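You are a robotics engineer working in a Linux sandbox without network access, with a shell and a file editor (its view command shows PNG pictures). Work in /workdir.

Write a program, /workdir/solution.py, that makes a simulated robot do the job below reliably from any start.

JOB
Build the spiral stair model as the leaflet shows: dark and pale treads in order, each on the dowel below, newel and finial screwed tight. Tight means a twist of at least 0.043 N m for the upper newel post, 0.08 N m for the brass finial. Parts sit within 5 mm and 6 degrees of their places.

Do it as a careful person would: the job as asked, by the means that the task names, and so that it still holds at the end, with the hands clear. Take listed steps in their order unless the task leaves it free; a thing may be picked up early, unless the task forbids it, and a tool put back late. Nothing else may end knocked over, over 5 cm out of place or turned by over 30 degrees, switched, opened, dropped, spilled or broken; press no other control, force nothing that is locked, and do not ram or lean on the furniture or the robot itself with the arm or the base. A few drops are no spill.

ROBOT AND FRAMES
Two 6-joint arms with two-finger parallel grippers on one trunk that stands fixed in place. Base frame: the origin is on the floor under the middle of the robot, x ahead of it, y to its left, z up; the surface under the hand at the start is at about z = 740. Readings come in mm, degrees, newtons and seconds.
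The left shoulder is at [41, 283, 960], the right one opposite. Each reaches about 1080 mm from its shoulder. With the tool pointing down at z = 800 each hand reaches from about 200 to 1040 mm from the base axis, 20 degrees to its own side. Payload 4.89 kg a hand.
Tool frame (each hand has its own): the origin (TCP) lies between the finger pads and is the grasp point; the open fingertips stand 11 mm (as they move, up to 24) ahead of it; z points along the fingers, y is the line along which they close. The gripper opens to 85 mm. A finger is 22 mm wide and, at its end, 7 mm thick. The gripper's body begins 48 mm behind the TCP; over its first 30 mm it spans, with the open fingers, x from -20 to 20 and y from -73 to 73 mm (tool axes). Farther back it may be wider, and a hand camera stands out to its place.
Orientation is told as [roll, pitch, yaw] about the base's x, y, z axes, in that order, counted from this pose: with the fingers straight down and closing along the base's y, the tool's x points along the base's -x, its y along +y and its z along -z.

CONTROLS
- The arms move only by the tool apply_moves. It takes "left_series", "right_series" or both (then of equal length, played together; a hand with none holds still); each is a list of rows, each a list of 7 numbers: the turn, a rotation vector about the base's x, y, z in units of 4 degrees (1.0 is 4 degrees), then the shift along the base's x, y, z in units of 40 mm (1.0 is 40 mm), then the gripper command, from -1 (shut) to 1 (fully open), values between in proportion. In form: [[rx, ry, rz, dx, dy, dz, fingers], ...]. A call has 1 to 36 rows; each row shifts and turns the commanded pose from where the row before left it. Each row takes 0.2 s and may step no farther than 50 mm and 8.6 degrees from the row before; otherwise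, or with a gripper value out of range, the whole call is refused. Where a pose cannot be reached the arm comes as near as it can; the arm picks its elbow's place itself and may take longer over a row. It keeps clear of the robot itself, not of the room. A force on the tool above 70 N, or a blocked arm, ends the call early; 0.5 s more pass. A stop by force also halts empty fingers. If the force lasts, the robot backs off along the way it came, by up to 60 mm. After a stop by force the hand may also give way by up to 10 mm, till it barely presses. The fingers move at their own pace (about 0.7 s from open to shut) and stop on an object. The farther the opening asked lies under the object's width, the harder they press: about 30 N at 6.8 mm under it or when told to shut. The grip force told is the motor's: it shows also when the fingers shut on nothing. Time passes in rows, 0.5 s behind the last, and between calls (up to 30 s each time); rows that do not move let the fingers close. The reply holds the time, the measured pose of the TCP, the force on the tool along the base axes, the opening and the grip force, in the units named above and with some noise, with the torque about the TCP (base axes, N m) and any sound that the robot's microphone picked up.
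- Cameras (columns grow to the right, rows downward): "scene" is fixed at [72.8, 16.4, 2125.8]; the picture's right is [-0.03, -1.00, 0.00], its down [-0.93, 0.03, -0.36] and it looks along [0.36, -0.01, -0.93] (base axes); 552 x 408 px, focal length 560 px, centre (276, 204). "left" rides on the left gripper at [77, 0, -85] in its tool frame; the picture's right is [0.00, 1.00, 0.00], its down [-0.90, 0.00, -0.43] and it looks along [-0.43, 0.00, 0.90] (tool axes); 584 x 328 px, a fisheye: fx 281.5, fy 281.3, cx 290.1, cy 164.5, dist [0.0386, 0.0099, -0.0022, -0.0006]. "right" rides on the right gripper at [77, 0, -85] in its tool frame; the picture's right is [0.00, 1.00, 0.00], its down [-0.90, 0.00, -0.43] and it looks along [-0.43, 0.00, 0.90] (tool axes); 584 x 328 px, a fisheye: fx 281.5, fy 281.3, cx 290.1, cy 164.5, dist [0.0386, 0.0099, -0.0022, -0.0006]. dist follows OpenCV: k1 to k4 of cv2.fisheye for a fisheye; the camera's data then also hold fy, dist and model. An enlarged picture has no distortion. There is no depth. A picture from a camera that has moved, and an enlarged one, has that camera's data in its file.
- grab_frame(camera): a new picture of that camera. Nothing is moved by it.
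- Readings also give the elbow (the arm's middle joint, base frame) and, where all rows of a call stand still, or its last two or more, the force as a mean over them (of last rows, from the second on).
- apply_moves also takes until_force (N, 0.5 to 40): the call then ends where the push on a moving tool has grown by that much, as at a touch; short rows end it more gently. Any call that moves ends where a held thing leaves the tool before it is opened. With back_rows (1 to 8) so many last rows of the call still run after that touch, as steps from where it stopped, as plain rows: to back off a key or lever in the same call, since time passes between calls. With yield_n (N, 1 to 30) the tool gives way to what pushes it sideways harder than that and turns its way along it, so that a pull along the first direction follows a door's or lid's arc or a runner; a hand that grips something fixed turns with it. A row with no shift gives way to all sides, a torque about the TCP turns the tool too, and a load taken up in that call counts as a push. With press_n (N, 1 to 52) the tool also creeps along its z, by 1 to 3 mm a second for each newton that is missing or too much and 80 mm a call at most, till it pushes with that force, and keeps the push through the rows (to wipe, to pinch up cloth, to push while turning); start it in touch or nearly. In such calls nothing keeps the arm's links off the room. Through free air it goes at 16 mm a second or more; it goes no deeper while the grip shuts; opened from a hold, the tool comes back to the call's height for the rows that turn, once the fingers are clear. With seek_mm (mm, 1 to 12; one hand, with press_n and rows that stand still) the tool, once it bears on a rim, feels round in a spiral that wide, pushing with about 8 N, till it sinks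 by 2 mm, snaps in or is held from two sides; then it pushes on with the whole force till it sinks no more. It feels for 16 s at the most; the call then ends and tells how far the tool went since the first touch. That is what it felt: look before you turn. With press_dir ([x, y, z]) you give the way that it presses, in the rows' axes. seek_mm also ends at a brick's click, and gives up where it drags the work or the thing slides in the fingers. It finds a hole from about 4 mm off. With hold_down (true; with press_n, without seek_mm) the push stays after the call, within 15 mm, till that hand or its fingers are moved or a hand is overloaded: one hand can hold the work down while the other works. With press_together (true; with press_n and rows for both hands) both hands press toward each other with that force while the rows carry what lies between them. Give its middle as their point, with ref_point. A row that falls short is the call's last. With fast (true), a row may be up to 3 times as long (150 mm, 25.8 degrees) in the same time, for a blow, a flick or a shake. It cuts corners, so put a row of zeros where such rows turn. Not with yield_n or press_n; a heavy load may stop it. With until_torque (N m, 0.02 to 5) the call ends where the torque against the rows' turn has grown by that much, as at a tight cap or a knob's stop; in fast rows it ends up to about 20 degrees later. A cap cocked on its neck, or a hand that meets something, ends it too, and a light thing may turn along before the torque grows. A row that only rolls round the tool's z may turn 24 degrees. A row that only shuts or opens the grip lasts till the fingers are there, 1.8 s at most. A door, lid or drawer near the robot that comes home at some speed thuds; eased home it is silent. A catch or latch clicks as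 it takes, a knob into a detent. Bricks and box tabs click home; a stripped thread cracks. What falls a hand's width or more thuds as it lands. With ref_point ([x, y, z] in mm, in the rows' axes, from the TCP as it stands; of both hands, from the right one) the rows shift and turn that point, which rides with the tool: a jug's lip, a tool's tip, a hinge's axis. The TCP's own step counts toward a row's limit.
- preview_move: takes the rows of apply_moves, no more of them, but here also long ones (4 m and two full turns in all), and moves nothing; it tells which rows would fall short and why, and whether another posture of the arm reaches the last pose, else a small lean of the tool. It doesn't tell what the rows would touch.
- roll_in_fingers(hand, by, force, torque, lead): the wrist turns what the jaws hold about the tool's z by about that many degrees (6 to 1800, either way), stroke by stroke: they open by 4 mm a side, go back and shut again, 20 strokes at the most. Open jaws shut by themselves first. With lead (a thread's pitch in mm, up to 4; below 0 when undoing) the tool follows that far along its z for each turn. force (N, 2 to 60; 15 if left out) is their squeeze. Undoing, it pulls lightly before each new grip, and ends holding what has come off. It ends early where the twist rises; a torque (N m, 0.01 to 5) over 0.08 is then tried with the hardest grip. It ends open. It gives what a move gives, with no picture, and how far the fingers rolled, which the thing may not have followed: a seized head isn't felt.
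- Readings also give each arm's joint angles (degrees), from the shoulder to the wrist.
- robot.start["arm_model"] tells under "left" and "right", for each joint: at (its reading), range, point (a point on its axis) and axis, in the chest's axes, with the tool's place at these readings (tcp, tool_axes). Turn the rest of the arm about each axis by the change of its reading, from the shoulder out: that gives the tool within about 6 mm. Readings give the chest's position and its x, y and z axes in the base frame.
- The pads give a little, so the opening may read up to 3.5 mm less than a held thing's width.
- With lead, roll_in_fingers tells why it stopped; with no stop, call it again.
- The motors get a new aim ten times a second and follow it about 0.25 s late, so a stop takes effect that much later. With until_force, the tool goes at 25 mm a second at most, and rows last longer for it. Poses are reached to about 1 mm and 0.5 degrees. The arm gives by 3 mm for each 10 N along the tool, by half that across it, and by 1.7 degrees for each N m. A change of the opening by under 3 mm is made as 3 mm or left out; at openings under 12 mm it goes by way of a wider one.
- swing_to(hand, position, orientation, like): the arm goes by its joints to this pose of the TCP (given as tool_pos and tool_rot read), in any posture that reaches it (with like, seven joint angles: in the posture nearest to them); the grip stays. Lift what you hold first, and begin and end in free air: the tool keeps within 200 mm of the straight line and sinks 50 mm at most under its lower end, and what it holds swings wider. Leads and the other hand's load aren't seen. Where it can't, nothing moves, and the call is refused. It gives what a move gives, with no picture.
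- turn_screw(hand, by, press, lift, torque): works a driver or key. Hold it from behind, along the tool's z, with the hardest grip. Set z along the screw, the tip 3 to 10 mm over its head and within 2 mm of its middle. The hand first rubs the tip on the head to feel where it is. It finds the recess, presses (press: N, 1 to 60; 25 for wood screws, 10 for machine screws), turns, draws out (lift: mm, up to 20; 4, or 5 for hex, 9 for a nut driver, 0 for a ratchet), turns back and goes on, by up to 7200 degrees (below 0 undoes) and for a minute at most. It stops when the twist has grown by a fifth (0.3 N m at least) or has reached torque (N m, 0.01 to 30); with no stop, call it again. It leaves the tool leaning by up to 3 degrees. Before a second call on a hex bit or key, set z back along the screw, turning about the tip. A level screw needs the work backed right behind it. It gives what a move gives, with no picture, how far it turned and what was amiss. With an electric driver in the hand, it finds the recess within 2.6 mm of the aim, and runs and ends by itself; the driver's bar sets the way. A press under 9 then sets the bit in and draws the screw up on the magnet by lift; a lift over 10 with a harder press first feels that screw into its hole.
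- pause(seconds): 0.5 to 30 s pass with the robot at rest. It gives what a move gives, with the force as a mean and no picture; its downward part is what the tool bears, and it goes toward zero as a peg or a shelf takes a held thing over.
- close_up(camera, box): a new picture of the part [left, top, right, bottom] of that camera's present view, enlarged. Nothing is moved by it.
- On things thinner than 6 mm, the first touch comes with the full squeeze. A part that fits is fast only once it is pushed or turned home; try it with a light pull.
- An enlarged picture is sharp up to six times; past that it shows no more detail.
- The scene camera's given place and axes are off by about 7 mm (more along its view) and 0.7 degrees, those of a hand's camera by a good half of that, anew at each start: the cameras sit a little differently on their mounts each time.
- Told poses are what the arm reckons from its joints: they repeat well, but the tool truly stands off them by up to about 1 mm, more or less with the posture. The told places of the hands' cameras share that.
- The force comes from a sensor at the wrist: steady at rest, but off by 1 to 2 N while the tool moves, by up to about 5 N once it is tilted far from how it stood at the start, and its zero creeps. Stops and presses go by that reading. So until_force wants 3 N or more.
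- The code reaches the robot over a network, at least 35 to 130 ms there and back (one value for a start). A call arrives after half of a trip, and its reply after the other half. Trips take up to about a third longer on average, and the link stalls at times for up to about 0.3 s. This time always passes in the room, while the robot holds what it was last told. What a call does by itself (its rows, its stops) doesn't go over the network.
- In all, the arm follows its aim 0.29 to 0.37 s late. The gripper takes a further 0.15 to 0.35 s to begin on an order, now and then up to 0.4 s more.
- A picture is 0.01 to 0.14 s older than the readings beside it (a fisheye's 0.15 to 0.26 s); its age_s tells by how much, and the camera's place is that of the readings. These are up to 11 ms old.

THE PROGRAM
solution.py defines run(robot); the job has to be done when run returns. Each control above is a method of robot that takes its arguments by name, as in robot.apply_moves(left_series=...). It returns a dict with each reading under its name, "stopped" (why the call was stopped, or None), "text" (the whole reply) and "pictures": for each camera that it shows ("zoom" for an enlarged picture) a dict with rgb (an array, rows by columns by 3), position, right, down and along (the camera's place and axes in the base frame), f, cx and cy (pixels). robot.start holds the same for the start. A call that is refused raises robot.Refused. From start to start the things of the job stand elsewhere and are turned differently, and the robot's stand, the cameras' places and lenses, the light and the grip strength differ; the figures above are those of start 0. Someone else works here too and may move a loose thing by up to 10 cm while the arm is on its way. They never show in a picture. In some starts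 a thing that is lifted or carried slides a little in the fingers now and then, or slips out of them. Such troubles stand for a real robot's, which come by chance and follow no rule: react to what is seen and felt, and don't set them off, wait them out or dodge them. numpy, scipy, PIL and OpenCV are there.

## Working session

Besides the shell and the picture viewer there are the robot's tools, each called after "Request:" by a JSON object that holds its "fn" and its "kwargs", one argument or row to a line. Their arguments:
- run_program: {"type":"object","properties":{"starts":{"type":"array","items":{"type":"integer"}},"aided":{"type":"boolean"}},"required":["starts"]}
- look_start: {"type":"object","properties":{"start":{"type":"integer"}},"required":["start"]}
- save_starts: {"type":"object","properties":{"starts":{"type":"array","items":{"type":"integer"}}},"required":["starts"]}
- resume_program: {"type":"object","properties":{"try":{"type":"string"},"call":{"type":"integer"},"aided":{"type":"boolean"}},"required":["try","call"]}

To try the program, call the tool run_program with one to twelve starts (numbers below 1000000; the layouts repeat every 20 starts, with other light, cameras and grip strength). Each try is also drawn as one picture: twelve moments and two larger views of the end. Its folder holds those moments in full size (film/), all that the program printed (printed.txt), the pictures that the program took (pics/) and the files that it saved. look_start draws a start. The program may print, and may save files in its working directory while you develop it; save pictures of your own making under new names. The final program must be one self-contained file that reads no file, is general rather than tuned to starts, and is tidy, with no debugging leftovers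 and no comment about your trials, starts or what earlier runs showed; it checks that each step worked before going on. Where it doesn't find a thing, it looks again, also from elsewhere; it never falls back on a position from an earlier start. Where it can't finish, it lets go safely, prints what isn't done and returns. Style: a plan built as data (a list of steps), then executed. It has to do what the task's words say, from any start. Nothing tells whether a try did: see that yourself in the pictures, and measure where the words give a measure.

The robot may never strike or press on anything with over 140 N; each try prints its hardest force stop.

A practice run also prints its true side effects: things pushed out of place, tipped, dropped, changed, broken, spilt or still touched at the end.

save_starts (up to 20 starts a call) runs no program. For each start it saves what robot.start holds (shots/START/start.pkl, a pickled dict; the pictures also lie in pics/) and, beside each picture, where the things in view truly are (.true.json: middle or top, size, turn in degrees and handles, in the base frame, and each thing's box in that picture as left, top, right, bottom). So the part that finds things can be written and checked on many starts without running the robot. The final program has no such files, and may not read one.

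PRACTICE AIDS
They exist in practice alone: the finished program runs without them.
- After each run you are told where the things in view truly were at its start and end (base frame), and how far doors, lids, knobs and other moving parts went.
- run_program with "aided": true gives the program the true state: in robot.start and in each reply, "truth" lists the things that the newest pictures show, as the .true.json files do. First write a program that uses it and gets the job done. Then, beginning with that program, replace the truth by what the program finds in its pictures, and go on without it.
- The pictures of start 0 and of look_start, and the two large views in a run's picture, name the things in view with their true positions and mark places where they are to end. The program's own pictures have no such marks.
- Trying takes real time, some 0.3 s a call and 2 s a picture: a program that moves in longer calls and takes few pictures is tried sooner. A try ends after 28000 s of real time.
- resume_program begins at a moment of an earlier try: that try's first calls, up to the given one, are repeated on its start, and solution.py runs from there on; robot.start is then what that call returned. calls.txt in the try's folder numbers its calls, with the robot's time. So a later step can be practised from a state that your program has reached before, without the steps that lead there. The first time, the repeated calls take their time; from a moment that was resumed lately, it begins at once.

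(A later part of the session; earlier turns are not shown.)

Request:
{"fn": "run_program", "kwargs": {
  "starts": [174,175,176,177,178,179,180,181,182,183,184,185]
}}

```text
start 174: the program ran to its end; ended at 1728 s after 672 calls; force stops 0; side effects: none; picture: runs/032_start174/film.png
truly, at the start (base frame, mm): stair model plinth middle [681.0, 42.0, 810.0], turned -95.0 degrees; dark stair tread middle [703.0, 395.0, 751.0], turned 77.0 degrees; pale stair tread middle [470.0, 110.0, 751.0], turned 144.0 degrees; pale stair tread middle [686.0, -191.0, 751.0], turned 46.0 degrees; pale stair tread middle [677.0, 229.0, 751.0], turned 85.0 degrees; dark stair tread middle [379.0, -211.0, 751.0], turned 153.0 degrees; pale stair tread middle [368.0, 155.0, 751.0], turned -86.0 degrees; pale stair tread middle [679.0, -326.0, 751.0], turned -71.0 degrees; pale stair tread middle [526.0, 257.0, 751.0], turned 122.0 degrees; dark stair tread middle [497.0, -77.0, 751.0], turned 135.0 degrees; pale stair tread middle [849.0, 8.0, 751.0], turned 68.0 degrees; pale stair tread middle [447.0, 405.0, 751.0], turned -82.0 degrees; pale stair tread middle [884.0, -172.0, 751.0], turned 4.0 degrees; stair landing middle [754.0, 245.0, 769.0], turned 90.0 degrees; brass collar middle [807.0, -349.0, 746.0], turned 55.0 degrees; upper newel post middle [770.0, -100.0, 807.0], turned -90.0 degrees
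truly, at the end (base frame, mm): stair model plinth middle [681.0, 42.0, 810.0], turned -95.0 degrees; dark stair tread middle [682.0, 4.0, 839.0], turned -88.0 degrees; pale stair tread middle [667.0, 7.0, 823.0], turned -112.0 degrees; pale stair tread middle [697.0, 8.0, 855.0], turned -64.0 degrees; pale stair tread middle [653.0, 16.0, 807.0], turned -136.0 degrees; dark stair tread middle [719.0, 47.0, 902.0], turned 7.0 degrees; pale stair tread middle [717.0, 31.0, 886.0], turned -17.0 degrees; pale stair tread middle [689.0, 80.0, 950.0], turned 78.0 degrees; pale stair tread middle [710.0, 18.0, 871.0], turned -41.0 degrees; dark stair tread middle [643.0, 46.0, 775.0], turned 174.0 degrees; pale stair tread middle [645.0, 30.0, 791.0], turned -161.0 degrees; pale stair tread middle [714.0, 62.0, 918.0], turned 31.0 degrees; pale stair tread middle [703.0, 73.0, 934.0], turned 54.0 degrees; stair landing middle [660.0, 89.0, 983.0], turned 102.0 degrees; brass collar middle [681.0, 42.0, 978.0], turned 7.0 degrees; upper newel post middle [681.0, 42.0, 934.0], turned -85.0 degrees
the dark part is not where it was; looking again
the dark part is not where it was; looking again
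The stair is built and screwed tight.

start 175: the program ran to its end; ended at 1920 s after 814 calls; force stops 0; side effects: none; picture: runs/032_start175/film.png
truly, at the start (base frame, mm): stair model plinth middle [563.0, -62.0, 810.0], turned -178.0 degrees; dark stair tread middle [588.0, 314.0, 751.0], turned 89.0 degrees; pale stair tread middle [462.0, 209.0, 751.0], turned 93.0 degrees; pale stair tread middle [662.0, -215.0, 751.0], turned -161.0 degrees; pale stair tread middle [739.0, -48.0, 751.0], turned -45.0 degrees; dark stair tread middle [415.0, -392.0, 751.0], turned 125.0 degrees; pale stair tread middle [680.0, 287.0, 751.0], turned -106.0 degrees; pale stair tread middle [778.0, -415.0, 751.0], turned 61.0 degrees; pale stair tread middle [573.0, 124.0, 751.0], turned -175.0 degrees; dark stair tread middle [483.0, -238.0, 751.0], turned 123.0 degrees; pale stair tread middle [872.0, -216.0, 751.0], turned -139.0 degrees; pale stair tread middle [457.0, 342.0, 751.0], turned 143.0 degrees; pale stair tread middle [642.0, -334.0, 751.0], turned -120.0 degrees; stair landing middle [744.0, 133.0, 769.0], turned 95.0 degrees; brass collar middle [721.0, -289.0, 746.0], turned -133.0 degrees; upper newel post middle [770.0, -200.0, 807.0], turned -90.0 degrees
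truly, at the end (base frame, mm): stair model plinth middle [563.0, -62.0, 810.0], turned -178.0 degrees; dark stair tread middle [572.0, -99.0, 902.0], turned -76.0 degrees; pale stair tread middle [542.0, -93.0, 871.0], turned -124.0 degrees; pale stair tread middle [526.0, -52.0, 823.0], turned 165.0 degrees; pale stair tread middle [546.0, -28.0, 791.0], turned 116.0 degrees; dark stair tread middle [525.0, -67.0, 839.0], turned -172.0 degrees; pale stair tread middle [587.0, -92.0, 918.0], turned -52.0 degrees; pale stair tread middle [597.0, -79.0, 934.0], turned -27.0 degrees; pale stair tread middle [534.0, -38.0, 807.0], turned 140.0 degrees; dark stair tread middle [561.0, -24.0, 775.0], turned 92.0 degrees; pale stair tread middle [556.0, -99.0, 886.0], turned -100.0 degrees; pale stair tread middle [601.0, -64.0, 950.0], turned -3.0 degrees; pale stair tread middle [531.0, -82.0, 855.0], turned -148.0 degrees; stair landing middle [606.0, -33.0, 983.0], turned 21.0 degrees; brass collar middle [563.0, -62.0, 978.0], turned 139.0 degrees; upper newel post middle [563.0, -62.0, 934.0], turned -86.0 degrees
the pale part slipped out; looking again
the pale part slipped out; looking again
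the pale part slipped out; looking again
the finial part slipped out; looking again
The stair is built and screwed tight.

start 176: the program ran to its end; ended at 1536 s after 586 calls; force stops 0; side effects: none; picture: runs/032_start176/film.png
truly, at the start (base frame, mm): stair model plinth middle [726.0, -85.0, 810.0], turned 168.0 degrees; dark stair tread middle [714.0, 273.0, 751.0], turned 82.0 degrees; pale stair tread middle [639.0, 175.0, 751.0], turned -87.0 degrees; pale stair tread middle [958.0, -47.0, 751.0], turned 171.0 degrees; pale stair tread middle [813.0, 269.0, 751.0], turned 73.0 degrees; dark stair tread middle [470.0, -314.0, 751.0], turned -88.0 degrees; pale stair tread middle [483.0, 149.0, 751.0], turned -86.0 degrees; pale stair tread middle [838.0, -359.0, 751.0], turned 99.0 degrees; pale stair tread middle [750.0, 129.0, 751.0], turned 101.0 degrees; dark stair tread middle [514.0, -54.0, 751.0], turned -149.0 degrees; pale stair tread middle [960.0, -164.0, 751.0], turned 176.0 degrees; pale stair tread middle [491.0, 322.0, 751.0], turned -14.0 degrees; pale stair tread middle [617.0, -305.0, 751.0], turned 59.0 degrees; stair landing middle [849.0, 118.0, 769.0], turned -84.0 degrees; brass collar middle [786.0, -245.0, 746.0], turned -146.0 degrees; upper newel post middle [870.0, -200.0, 807.0], turned -90.0 degrees
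truly, at the end (base frame, mm): stair model plinth middle [726.0, -85.0, 810.0], turned 168.0 degrees; dark stair tread middle [726.0, -123.0, 902.0], turned -90.0 degrees; pale stair tread middle [690.0, -98.0, 855.0], turned -161.0 degrees; pale stair tread middle [742.0, -120.0, 918.0], turned -66.0 degrees; pale stair tread middle [754.0, -111.0, 934.0], turned -42.0 degrees; dark stair tread middle [688.0, -82.0, 839.0], turned 176.0 degrees; pale stair tread middle [711.0, -120.0, 886.0], turned -114.0 degrees; pale stair tread middle [698.0, -111.0, 871.0], turned -138.0 degrees; pale stair tread middle [718.0, -48.0, 791.0], turned 102.0 degrees; dark stair tread middle [734.0, -48.0, 775.0], turned 78.0 degrees; pale stair tread middle [693.0, -67.0, 823.0], turned 151.0 degrees; pale stair tread middle [762.0, -97.0, 950.0], turned -18.0 degrees; pale stair tread middle [703.0, -55.0, 807.0], turned 127.0 degrees; stair landing middle [775.0, -69.0, 983.0], turned 5.0 degrees; brass collar middle [726.0, -85.0, 978.0], turned 88.0 degrees; upper newel post middle [726.0, -85.0, 934.0], turned -88.0 degrees
The stair is built and screwed tight.

start 177: the program ran to its end; ended at 1556 s after 619 calls; force stops 0; side effects: none; picture: runs/032_start177/film.png
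truly, at the start (base frame, mm): stair model plinth middle [636.0, 40.0, 810.0], turned -78.0 degrees; dark stair tread middle [564.0, 405.0, 751.0], turned 91.0 degrees; pale stair tread middle [392.0, -47.0, 751.0], turned -134.0 degrees; pale stair tread middle [854.0, -39.0, 751.0], turned -165.0 degrees; pale stair tread middle [683.0, 243.0, 751.0], turned 80.0 degrees; dark stair tread middle [500.0, -188.0, 751.0], turned -167.0 degrees; pale stair tread middle [661.0, 438.0, 751.0], turned -51.0 degrees; pale stair tread middle [927.0, -219.0, 751.0], turned -47.0 degrees; pale stair tread middle [574.0, 243.0, 751.0], turned 101.0 degrees; dark stair tread middle [667.0, -176.0, 751.0], turned 56.0 degrees; pale stair tread middle [741.0, -299.0, 751.0], turned 138.0 degrees; pale stair tread middle [406.0, 254.0, 751.0], turned 83.0 degrees; pale stair tread middle [354.0, -300.0, 751.0], turned 53.0 degrees; stair landing middle [764.0, 240.0, 769.0], turned 92.0 degrees; brass collar middle [758.0, -189.0, 746.0], turned 124.0 degrees; upper newel post middle [770.0, -100.0, 807.0], turned -90.0 degrees
truly, at the end (base frame, mm): stair model plinth middle [636.0, 40.0, 810.0], turned -78.0 degrees; dark stair tread middle [671.0, 55.0, 902.0], turned 24.0 degrees; pale stair tread middle [633.0, 2.0, 823.0], turned -95.0 degrees; pale stair tread middle [662.0, 12.0, 855.0], turned -47.0 degrees; pale stair tread middle [606.0, 17.0, 791.0], turned -144.0 degrees; dark stair tread middle [649.0, 4.0, 839.0], turned -71.0 degrees; pale stair tread middle [648.0, 76.0, 934.0], turned 72.0 degrees; pale stair tread middle [662.0, 68.0, 918.0], turned 48.0 degrees; pale stair tread middle [618.0, 7.0, 807.0], turned -119.0 degrees; dark stair tread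 middle [599.0, 32.0, 775.0], turned -169.0 degrees; pale stair tread middle [674.0, 40.0, 886.0], turned 0.0 degrees; pale stair tread middle [671.0, 25.0, 871.0], turned -24.0 degrees; pale stair tread middle [632.0, 78.0, 950.0], turned 97.0 degrees; stair landing middle [602.0, 78.0, 983.0], turned 120.0 degrees; brass collar middle [636.0, 40.0, 978.0], turned 125.0 degrees; upper newel post middle [636.0, 40.0, 934.0], turned -88.0 degrees
the pale part is not where it was; looking again
The stair is built and screwed tight.

start 178: the program ran to its end; ended at 1730 s after 670 calls; force stops 0; side effects: none; picture: runs/032_start178/film.png
truly, at the start (base frame, mm): stair model plinth middle [705.0, -93.0, 810.0], turned -87.0 degrees; dark stair tread middle [725.0, 237.0, 751.0], turned 92.0 degrees; pale stair tread middle [500.0, -55.0, 751.0], turned 128.0 degrees; pale stair tread middle [1004.0, -303.0, 751.0], turned 11.0 degrees; pale stair tread middle [531.0, 45.0, 751.0], turned 1.0 degrees; dark stair tread middle [649.0, -530.0, 751.0], turned 39.0 degrees; pale stair tread middle [820.0, 274.0, 751.0], turned 137.0 degrees; pale stair tread middle [804.0, -458.0, 751.0], turned -37.0 degrees; pale stair tread middle [652.0, 105.0, 751.0], turned 79.0 degrees; dark stair tread middle [484.0, -247.0, 751.0], turned -103.0 degrees; pale stair tread middle [824.0, -332.0, 751.0], turned -48.0 degrees; pale stair tread middle [553.0, 223.0, 751.0], turned -117.0 degrees; pale stair tread middle [564.0, -254.0, 751.0], turned 93.0 degrees; stair landing middle [816.0, 109.0, 769.0], turned 71.0 degrees; brass collar middle [985.0, -118.0, 746.0], turned -64.0 degrees; upper newel post middle [870.0, -250.0, 807.0], turned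 -90.0 degrees
truly, at the end (base frame, mm): stair model plinth middle [705.0, -93.0, 810.0], turned -87.0 degrees; dark stair tread middle [711.0, -130.0, 839.0], turned -80.0 degrees; pale stair tread middle [681.0, -122.0, 807.0], turned -129.0 degrees; pale stair tread middle [737.0, -114.0, 871.0], turned -33.0 degrees; pale stair tread middle [726.0, -125.0, 855.0], turned -57.0 degrees; dark stair tread middle [742.0, -83.0, 902.0], turned 14.0 degrees; pale stair tread middle [708.0, -55.0, 950.0], turned 86.0 degrees; pale stair tread middle [723.0, -59.0, 934.0], turned 62.0 degrees; pale stair tread middle [671.0, -110.0, 791.0], turned -153.0 degrees; dark stair tread middle [667.0, -94.0, 775.0], turned -178.0 degrees; pale stair tread middle [743.0, -99.0, 886.0], turned -9.0 degrees; pale stair tread middle [735.0, -69.0, 918.0], turned 38.0 degrees; pale stair tread middle [695.0, -130.0, 823.0], turned -105.0 degrees; stair landing middle [678.0, -49.0, 983.0], turned 110.0 degrees; brass collar middle [705.0, -93.0, 978.0], turned -138.0 degrees; upper newel post middle [705.0, -93.0, 934.0], turned -88.0 degrees
the dark part slipped out; looking again
The stair is built and screwed tight.

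start 179: the program ran to its end; ended at 1532 s after 592 calls; force stops 0; side effects: none; picture: runs/032_start179/film.png
truly, at the start (base frame, mm): stair model plinth middle [673.0, -39.0, 810.0], turned -171.0 degrees; dark stair tread middle [632.0, 283.0, 751.0], turned 88.0 degrees; pale stair tread middle [455.0, -6.0, 751.0], turned -67.0 degrees; pale stair tread middle [901.0, -136.0, 751.0], turned 43.0 degrees; pale stair tread middle [745.0, 196.0, 751.0], turned -46.0 degrees; dark stair tread middle [508.0, -425.0, 751.0], turned 62.0 degrees; pale stair tread middle [563.0, 232.0, 751.0], turned -88.0 degrees; pale stair tread middle [852.0, -314.0, 751.0], turned -7.0 degrees; pale stair tread middle [633.0, 144.0, 751.0], turned -90.0 degrees; dark stair tread middle [541.0, -258.0, 751.0], turned 73.0 degrees; pale stair tread middle [711.0, -222.0, 751.0], turned -100.0 degrees; pale stair tread middle [479.0, 403.0, 751.0], turned -148.0 degrees; pale stair tread middle [720.0, -398.0, 751.0], turned 140.0 degrees; stair landing middle [710.0, 338.0, 769.0], turned 98.0 degrees; brass collar middle [481.0, -166.0, 746.0], turned 62.0 degrees; upper newel post middle [770.0, -200.0, 807.0], turned -90.0 degrees
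truly, at the end (base frame, mm): stair model plinth middle [673.0, -39.0, 810.0], turned -171.0 degrees; dark stair tread middle [636.0, -50.0, 839.0], turned -163.0 degrees; pale stair tread middle [641.0, -19.0, 807.0], turned 148.0 degrees; pale stair tread middle [644.0, -64.0, 855.0], turned -140.0 degrees; pale stair tread middle [635.0, -34.0, 823.0], turned 172.0 degrees; dark stair tread middle [687.0, -75.0, 902.0], turned -69.0 degrees; pale stair tread middle [656.0, -73.0, 870.0], turned -116.0 degrees; pale stair tread middle [671.0, -77.0, 886.0], turned -93.0 degrees; pale stair tread middle [652.0, -8.0, 791.0], turned 124.0 degrees; dark stair tread middle [667.0, -2.0, 775.0], turned 99.0 degrees; pale stair tread middle [711.0, -37.0, 950.0], turned 3.0 degrees; pale stair tread middle [708.0, -53.0, 934.0], turned -21.0 degrees; pale stair tread middle [700.0, -66.0, 918.0], turned -45.0 degrees; stair landing middle [713.0, -7.0, 983.0], turned 26.0 degrees; brass collar middle [673.0, -39.0, 978.0], turned 6.0 degrees; upper newel post middle [673.0, -39.0, 934.0], turned -88.0 degrees
The stair is built and screwed tight.

start 180: the program ran to its end; ended at 1766 s after 730 calls; force stops 0; side effects: none; picture: runs/032_start180/film.png
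truly, at the start (base frame, mm): stair model plinth middle [652.0, 3.0, 810.0], turned -88.0 degrees; dark stair tread middle [585.0, 314.0, 751.0], turned 118.0 degrees; pale stair tread middle [476.0, -60.0, 751.0], turned 68.0 degrees; pale stair tread middle [702.0, -232.0, 751.0], turned 172.0 degrees; pale stair tread middle [427.0, 89.0, 751.0], turned 103.0 degrees; dark stair tread middle [607.0, -360.0, 751.0], turned -90.0 degrees; pale stair tread middle [699.0, 357.0, 751.0], turned 130.0 degrees; pale stair tread middle [726.0, -329.0, 751.0], turned 38.0 degrees; pale stair tread middle [918.0, -62.0, 751.0], turned -115.0 degrees; dark stair tread middle [597.0, -227.0, 751.0], turned -101.0 degrees; pale stair tread middle [880.0, -248.0, 751.0], turned 132.0 degrees; pale stair tread middle [558.0, 168.0, 751.0], turned 21.0 degrees; pale stair tread middle [426.0, -213.0, 751.0], turned -42.0 degrees; stair landing middle [815.0, 113.0, 769.0], turned -91.0 degrees; brass collar middle [710.0, -143.0, 746.0], turned -166.0 degrees; upper newel post middle [820.0, -150.0, 807.0], turned -90.0 degrees
truly, at the end (base frame, mm): stair model plinth middle [652.0, 3.0, 810.0], turned -88.0 degrees; dark stair tread middle [689.0, 11.0, 902.0], turned 13.0 degrees; pale stair tread middle [618.0, -13.0, 791.0], turned -154.0 degrees; pale stair tread middle [641.0, -33.0, 823.0], turned -106.0 degrees; pale stair tread middle [671.0, -29.0, 855.0], turned -59.0 degrees; dark stair tread middle [657.0, -35.0, 839.0], turned -83.0 degrees; pale stair tread middle [655.0, 41.0, 950.0], turned 86.0 degrees; pale stair tread middle [682.0, 26.0, 918.0], turned 37.0 degrees; pale stair tread middle [683.0, -19.0, 871.0], turned -35.0 degrees; dark stair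 tread middle [614.0, 2.0, 775.0], turned -179.0 degrees; pale stair tread middle [670.0, 37.0, 934.0], turned 61.0 degrees; pale stair tread middle [627.0, -26.0, 807.0], turned -130.0 degrees; pale stair tread middle [689.0, -4.0, 886.0], turned -12.0 degrees; stair landing middle [624.0, 47.0, 983.0], turned 110.0 degrees; brass collar middle [652.0, 3.0, 978.0], turned -18.0 degrees; upper newel post middle [652.0, 3.0, 934.0], turned -110.0 degrees
the dark part is not where it was; looking again
the post part has shifted in the fingers; looking again
The stair is built and screwed tight.

start 181: the program ran to its end; ended at 1463 s after 576 calls; force stops 0; side effects: none; picture: runs/032_start181/film.png
truly, at the start (base frame, mm): stair model plinth middle [609.0, -2.0, 810.0], turned -97.0 degrees; dark stair tread middle [624.0, 308.0, 751.0], turned -180.0 degrees; pale stair tread middle [404.0, -113.0, 751.0], turned -84.0 degrees; pale stair tread middle [711.0, -343.0, 751.0], turned -88.0 degrees; pale stair tread middle [758.0, 278.0, 751.0], turned -87.0 degrees; dark stair tread middle [582.0, -237.0, 751.0], turned 67.0 degrees; pale stair tread middle [520.0, 182.0, 751.0], turned 156.0 degrees; pale stair tread middle [798.0, -45.0, 751.0], turned -17.0 degrees; pale stair tread middle [645.0, 180.0, 751.0], turned 113.0 degrees; dark stair tread middle [389.0, -295.0, 751.0], turned -93.0 degrees; pale stair tread middle [673.0, -185.0, 751.0], turned -77.0 degrees; pale stair tread middle [364.0, 400.0, 751.0], turned -118.0 degrees; pale stair tread middle [865.0, -157.0, 751.0], turned -41.0 degrees; stair landing middle [776.0, 81.0, 769.0], turned -82.0 degrees; brass collar middle [788.0, -392.0, 746.0], turned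 -38.0 degrees; upper newel post middle [770.0, -150.0, 807.0], turned -90.0 degrees
truly, at the end (base frame, mm): stair model plinth middle [609.0, -2.0, 810.0], turned -97.0 degrees; dark stair tread middle [609.0, -40.0, 839.0], turned -90.0 degrees; pale stair tread middle [637.0, -28.0, 871.0], turned -43.0 degrees; pale stair tread middle [632.0, 28.0, 934.0], turned 53.0 degrees; pale stair tread middle [642.0, 16.0, 918.0], turned 29.0 degrees; dark stair tread middle [572.0, 2.0, 775.0], turned 173.0 degrees; pale stair tread middle [624.0, -37.0, 855.0], turned -66.0 degrees; pale stair tread middle [581.0, -28.0, 807.0], turned -138.0 degrees; pale stair tread middle [573.0, -14.0, 791.0], turned -162.0 degrees; dark stair tread middle [647.0, 1.0, 902.0], turned 5.0 degrees; pale stair tread middle [594.0, -37.0, 823.0], turned -114.0 degrees; pale stair tread middle [618.0, 35.0, 950.0], turned 77.0 degrees; pale stair tread middle [645.0, -15.0, 887.0], turned -19.0 degrees; stair landing middle [589.0, 45.0, 983.0], turned 101.0 degrees; brass collar middle [609.0, -2.0, 978.0], turned -114.0 degrees; upper newel post middle [609.0, -2.0, 934.0], turned -86.0 degrees
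The stair is built and screwed tight.

start 182: the program ran to its end; ended at 1489 s after 576 calls; force stops 0; side effects: none; picture: runs/032_start182/film.png
truly, at the start (base frame, mm): stair model plinth middle [559.0, 102.0, 810.0], turned -85.0 degrees; dark stair tread middle [578.0, 459.0, 751.0], turned 171.0 degrees; pale stair tread middle [415.0, 293.0, 751.0], turned -152.0 degrees; pale stair tread middle [615.0, -83.0, 751.0], turned -90.0 degrees; pale stair tread middle [717.0, 478.0, 751.0], turned 6.0 degrees; dark stair tread middle [455.0, -314.0, 751.0], turned 106.0 degrees; pale stair tread middle [550.0, 266.0, 751.0], turned 161.0 degrees; pale stair tread middle [771.0, -306.0, 751.0], turned -59.0 degrees; pale stair tread middle [898.0, 64.0, 751.0], turned -122.0 degrees; dark stair tread middle [444.0, -69.0, 751.0], turned 3.0 degrees; pale stair tread middle [865.0, -183.0, 751.0], turned -80.0 degrees; pale stair tread middle [434.0, 426.0, 751.0], turned -87.0 degrees; pale stair tread middle [663.0, -273.0, 751.0], turned -77.0 degrees; stair landing middle [746.0, 193.0, 769.0], turned 68.0 degrees; brass collar middle [693.0, -39.0, 746.0], turned -155.0 degrees; upper newel post middle [770.0, -50.0, 807.0], turned -90.0 degrees
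truly, at the end (base frame, mm): stair model plinth middle [559.0, 102.0, 810.0], turned -85.0 degrees; dark stair tread middle [566.0, 65.0, 839.0], turned -78.0 degrees; pale stair tread middle [551.0, 65.0, 823.0], turned -102.0 degrees; pale stair tread middle [536.0, 72.0, 807.0], turned -127.0 degrees; pale stair tread middle [588.0, 127.0, 918.0], turned 40.0 degrees; dark stair tread middle [596.0, 113.0, 902.0], turned 17.0 degrees; pale stair tread middle [526.0, 84.0, 791.0], turned -151.0 degrees; pale stair tread middle [560.0, 140.0, 950.0], turned 88.0 degrees; pale stair tread middle [581.0, 71.0, 855.0], turned -55.0 degrees; dark stair tread middle [521.0, 99.0, 775.0], turned -176.0 degrees; pale stair tread middle [576.0, 136.0, 934.0], turned 64.0 degrees; pale stair tread middle [591.0, 82.0, 871.0], turned -31.0 degrees; pale stair tread middle [597.0, 97.0, 886.0], turned -7.0 degrees; stair landing middle [530.0, 145.0, 983.0], turned 112.0 degrees; brass collar middle [559.0, 102.0, 978.0], turned 23.0 degrees; upper newel post middle [559.0, 102.0, 934.0], turned -87.0 degrees
The stair is built and screwed tight.

start 183: the program ran to its end; ended at 1711 s after 729 calls; force stops 0; side effects: none; picture: runs/032_start183/film.png
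truly, at the start (base frame, mm): stair model plinth middle [607.0, -3.0, 810.0], turned -92.0 degrees; dark stair tread middle [373.0, 227.0, 751.0], turned 60.0 degrees; pale stair tread middle [424.0, 111.0, 751.0], turned 1.0 degrees; pale stair tread middle [639.0, -200.0, 751.0], turned -81.0 degrees; pale stair tread middle [682.0, 208.0, 751.0], turned 74.0 degrees; dark stair tread middle [332.0, -284.0, 751.0], turned 83.0 degrees; pale stair tread middle [732.0, 377.0, 751.0], turned 153.0 degrees; pale stair tread middle [666.0, -365.0, 751.0], turned 168.0 degrees; pale stair tread middle [573.0, 202.0, 751.0], turned 93.0 degrees; dark stair tread middle [430.0, -27.0, 751.0], turned -8.0 degrees; pale stair tread middle [857.0, -60.0, 751.0], turned 176.0 degrees; pale stair tread middle [441.0, 365.0, 751.0], turned -21.0 degrees; pale stair tread middle [498.0, -411.0, 751.0], turned 100.0 degrees; stair landing middle [768.0, 138.0, 769.0], turned 84.0 degrees; brass collar middle [809.0, -258.0, 746.0], turned -4.0 degrees; upper newel post middle [770.0, -150.0, 807.0], turned -90.0 degrees
truly, at the end (base frame, mm): stair model plinth middle [607.0, -3.0, 810.0], turned -92.0 degrees; dark stair tread middle [610.0, -41.0, 839.0], turned -85.0 degrees; pale stair tread middle [595.0, -39.0, 823.0], turned -109.0 degrees; pale stair tread middle [572.0, -17.0, 791.0], turned -158.0 degrees; pale stair tread middle [625.0, -37.0, 855.0], turned -61.0 degrees; dark stair tread middle [644.0, 3.0, 902.0], turned 10.0 degrees; pale stair tread middle [628.0, 29.0, 934.0], turned 57.0 degrees; pale stair tread middle [637.0, -26.0, 871.0], turned -38.0 degrees; pale stair tread middle [581.0, -31.0, 807.0], turned -134.0 degrees; dark stair tread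 middle [569.0, -1.0, 775.0], turned 177.0 degrees; pale stair tread middle [613.0, 35.0, 950.0], turned 82.0 degrees; pale stair tread middle [644.0, -12.0, 886.0], turned -14.0 degrees; pale stair tread middle [639.0, 18.0, 918.0], turned 34.0 degrees; stair landing middle [583.0, 42.0, 983.0], turned 106.0 degrees; brass collar middle [607.0, -3.0, 978.0], turned -95.0 degrees; upper newel post middle [607.0, -3.0, 934.0], turned -85.0 degrees
the pale part slipped out; looking again
the pale part slipped out; looking again
The stair is built and screwed tight.

start 184: the program ran to its end; ended at 1519 s after 588 calls; force stops 0; side effects: none; picture: runs/032_start184/film.png
truly, at the start (base frame, mm): stair model plinth middle [632.0, -61.0, 810.0], turned -87.0 degrees; dark stair tread middle [420.0, 145.0, 751.0], turned -7.0 degrees; pale stair tread middle [546.0, 143.0, 751.0], turned 61.0 degrees; pale stair tread middle [632.0, -271.0, 751.0], turned 76.0 degrees; pale stair tread middle [727.0, 177.0, 751.0], turned 87.0 degrees; dark stair tread middle [472.0, -321.0, 751.0], turned -18.0 degrees; pale stair tread middle [800.0, 311.0, 751.0], turned -54.0 degrees; pale stair tread middle [655.0, -411.0, 751.0], turned -88.0 degrees; pale stair tread middle [654.0, 170.0, 751.0], turned 95.0 degrees; dark stair tread middle [820.0, -96.0, 751.0], turned 7.0 degrees; pale stair tread middle [723.0, -276.0, 751.0], turned -99.0 degrees; pale stair tread middle [546.0, 252.0, 751.0], turned -176.0 degrees; pale stair tread middle [871.0, -252.0, 751.0], turned -170.0 degrees; stair landing middle [822.0, 86.0, 769.0], turned 84.0 degrees; brass collar middle [706.0, -500.0, 746.0], turned -105.0 degrees; upper newel post middle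 [820.0, -200.0, 807.0], turned -90.0 degrees
truly, at the end (base frame, mm): stair model plinth middle [632.0, -61.0, 810.0], turned -87.0 degrees; dark stair tread middle [638.0, -99.0, 839.0], turned -81.0 degrees; pale stair tread middle [608.0, -91.0, 807.0], turned -129.0 degrees; pale stair tread middle [598.0, -78.0, 791.0], turned -153.0 degrees; pale stair tread middle [670.0, -68.0, 886.0], turned -10.0 degrees; dark stair tread middle [669.0, -52.0, 902.0], turned 14.0 degrees; pale stair tread middle [650.0, -27.0, 934.0], turned 63.0 degrees; pale stair tread middle [662.0, -37.0, 918.0], turned 39.0 degrees; pale stair tread middle [622.0, -98.0, 823.0], turned -105.0 degrees; dark stair tread middle [594.0, -63.0, 775.0], turned -177.0 degrees; pale stair tread middle [653.0, -93.0, 855.0], turned -58.0 degrees; pale stair tread middle [664.0, -82.0, 871.0], turned -34.0 degrees; pale stair tread middle [634.0, -23.0, 950.0], turned 87.0 degrees; stair landing middle [604.0, -18.0, 983.0], turned 112.0 degrees; brass collar middle [632.0, -61.0, 978.0], turned -161.0 degrees; upper newel post middle [632.0, -61.0, 934.0], turned -86.0 degrees
The stair is built and screwed tight.

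start 185: the program ran to its end; ended at 1650 s after 651 calls; force stops 0; side effects: none; picture: runs/032_start185/film.png
truly, at the start (base frame, mm): stair model plinth middle [657.0, -44.0, 810.0], turned -89.0 degrees; dark stair tread middle [631.0, 318.0, 751.0], turned 86.0 degrees; pale stair tread middle [443.0, 44.0, 751.0], turned -52.0 degrees; pale stair tread middle [897.0, -273.0, 751.0], turned -32.0 degrees; pale stair tread middle [753.0, 140.0, 751.0], turned 81.0 degrees; dark stair tread middle [751.0, -319.0, 751.0], turned 140.0 degrees; pale stair tread middle [712.0, 300.0, 751.0], turned 66.0 degrees; pale stair tread middle [766.0, -454.0, 751.0], turned 2.0 degrees; pale stair tread middle [657.0, 138.0, 751.0], turned 121.0 degrees; dark stair tread middle [531.0, -207.0, 751.0], turned -17.0 degrees; pale stair tread middle [591.0, -331.0, 751.0], turned -9.0 degrees; pale stair tread middle [447.0, 284.0, 751.0], turned -138.0 degrees; pale stair tread middle [832.0, -93.0, 751.0], turned -179.0 degrees; stair landing middle [825.0, 178.0, 769.0], turned 91.0 degrees; brass collar middle [725.0, -228.0, 746.0], turned 166.0 degrees; upper newel post middle [820.0, -200.0, 807.0], turned -90.0 degrees
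truly, at the end (base frame, mm): stair model plinth middle [657.0, -44.0, 810.0], turned -89.0 degrees; dark stair tread middle [694.0, -37.0, 902.0], turned 12.0 degrees; pale stair tread middle [676.0, -77.0, 855.0], turned -60.0 degrees; pale stair tread middle [694.0, -53.0, 886.0], turned -12.0 degrees; pale stair tread middle [646.0, -81.0, 823.0], turned -107.0 degrees; dark stair tread middle [661.0, -82.0, 839.0], turned -83.0 degrees; pale stair tread middle [688.0, -22.0, 918.0], turned 36.0 degrees; pale stair tread middle [661.0, -6.0, 950.0], turned 84.0 degrees; pale stair tread middle [622.0, -61.0, 791.0], turned -154.0 degrees; dark stair tread middle [619.0, -45.0, 775.0], turned -179.0 degrees; pale stair tread middle [687.0, -67.0, 871.0], turned -36.0 degrees; pale stair tread middle [676.0, -11.0, 934.0], turned 60.0 degrees; pale stair tread middle [632.0, -73.0, 807.0], turned -131.0 degrees; stair landing middle [631.0, 0.0, 983.0], turned 108.0 degrees; brass collar middle [657.0, -44.0, 978.0], turned -22.0 degrees; brass finial middle [657.0, -44.0, 1004.0], turned -178.0 degrees
the landing part is not where it was; looking again
The stair is built and screwed tight.
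```

```bash
cd /workdir; ls; ls runs | tail -30; wc -l solution.py; cmp solution.py dev/bak4/final2.py && echo same
```

```text
dev
mont.py
pics
runs
shots
solution.py
start0
027_start151
028_start153
029_start153
030_start162
030_start163
030_start164
030_start165
030_start166
030_start167
030_start168
030_start169
030_start170
030_start171
030_start172
030_start173
031_start165
031_start167
031_start168
032_start174
032_start175
032_start176
032_start177
032_start178
032_start179
032_start180
032_start181
032_start182
032_start183
032_start184
032_start185
1790 solution.py
same
```

```bash
cd /workdir; ls runs/032_start180 runs/032_start180/film; ls runs/032_start180/pics | tail; cat runs/032_start180/printed.txt
```

```text
runs/032_start180:
calls.txt
film
film.png
pics
printed.txt
solution.py

runs/032_start180/film:
00_0s.png
01_55s.png
02_103s.png
03_186s.png
04_287s.png
05_396s.png
06_608s.png
07_796s.png
08_1018s.png
09_1257s.png
10_1471s.png
11_1766s.png
749_zoom.json
749_zoom.png
777_zoom.json
777_zoom.png
781_zoom.json
781_zoom.png
783_zoom.json
783_zoom.png
790_zoom.json
790_zoom.png
the dark part is not where it was; looking again
the post part has shifted in the fingers; looking again
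The stair is built and screwed tight.
```

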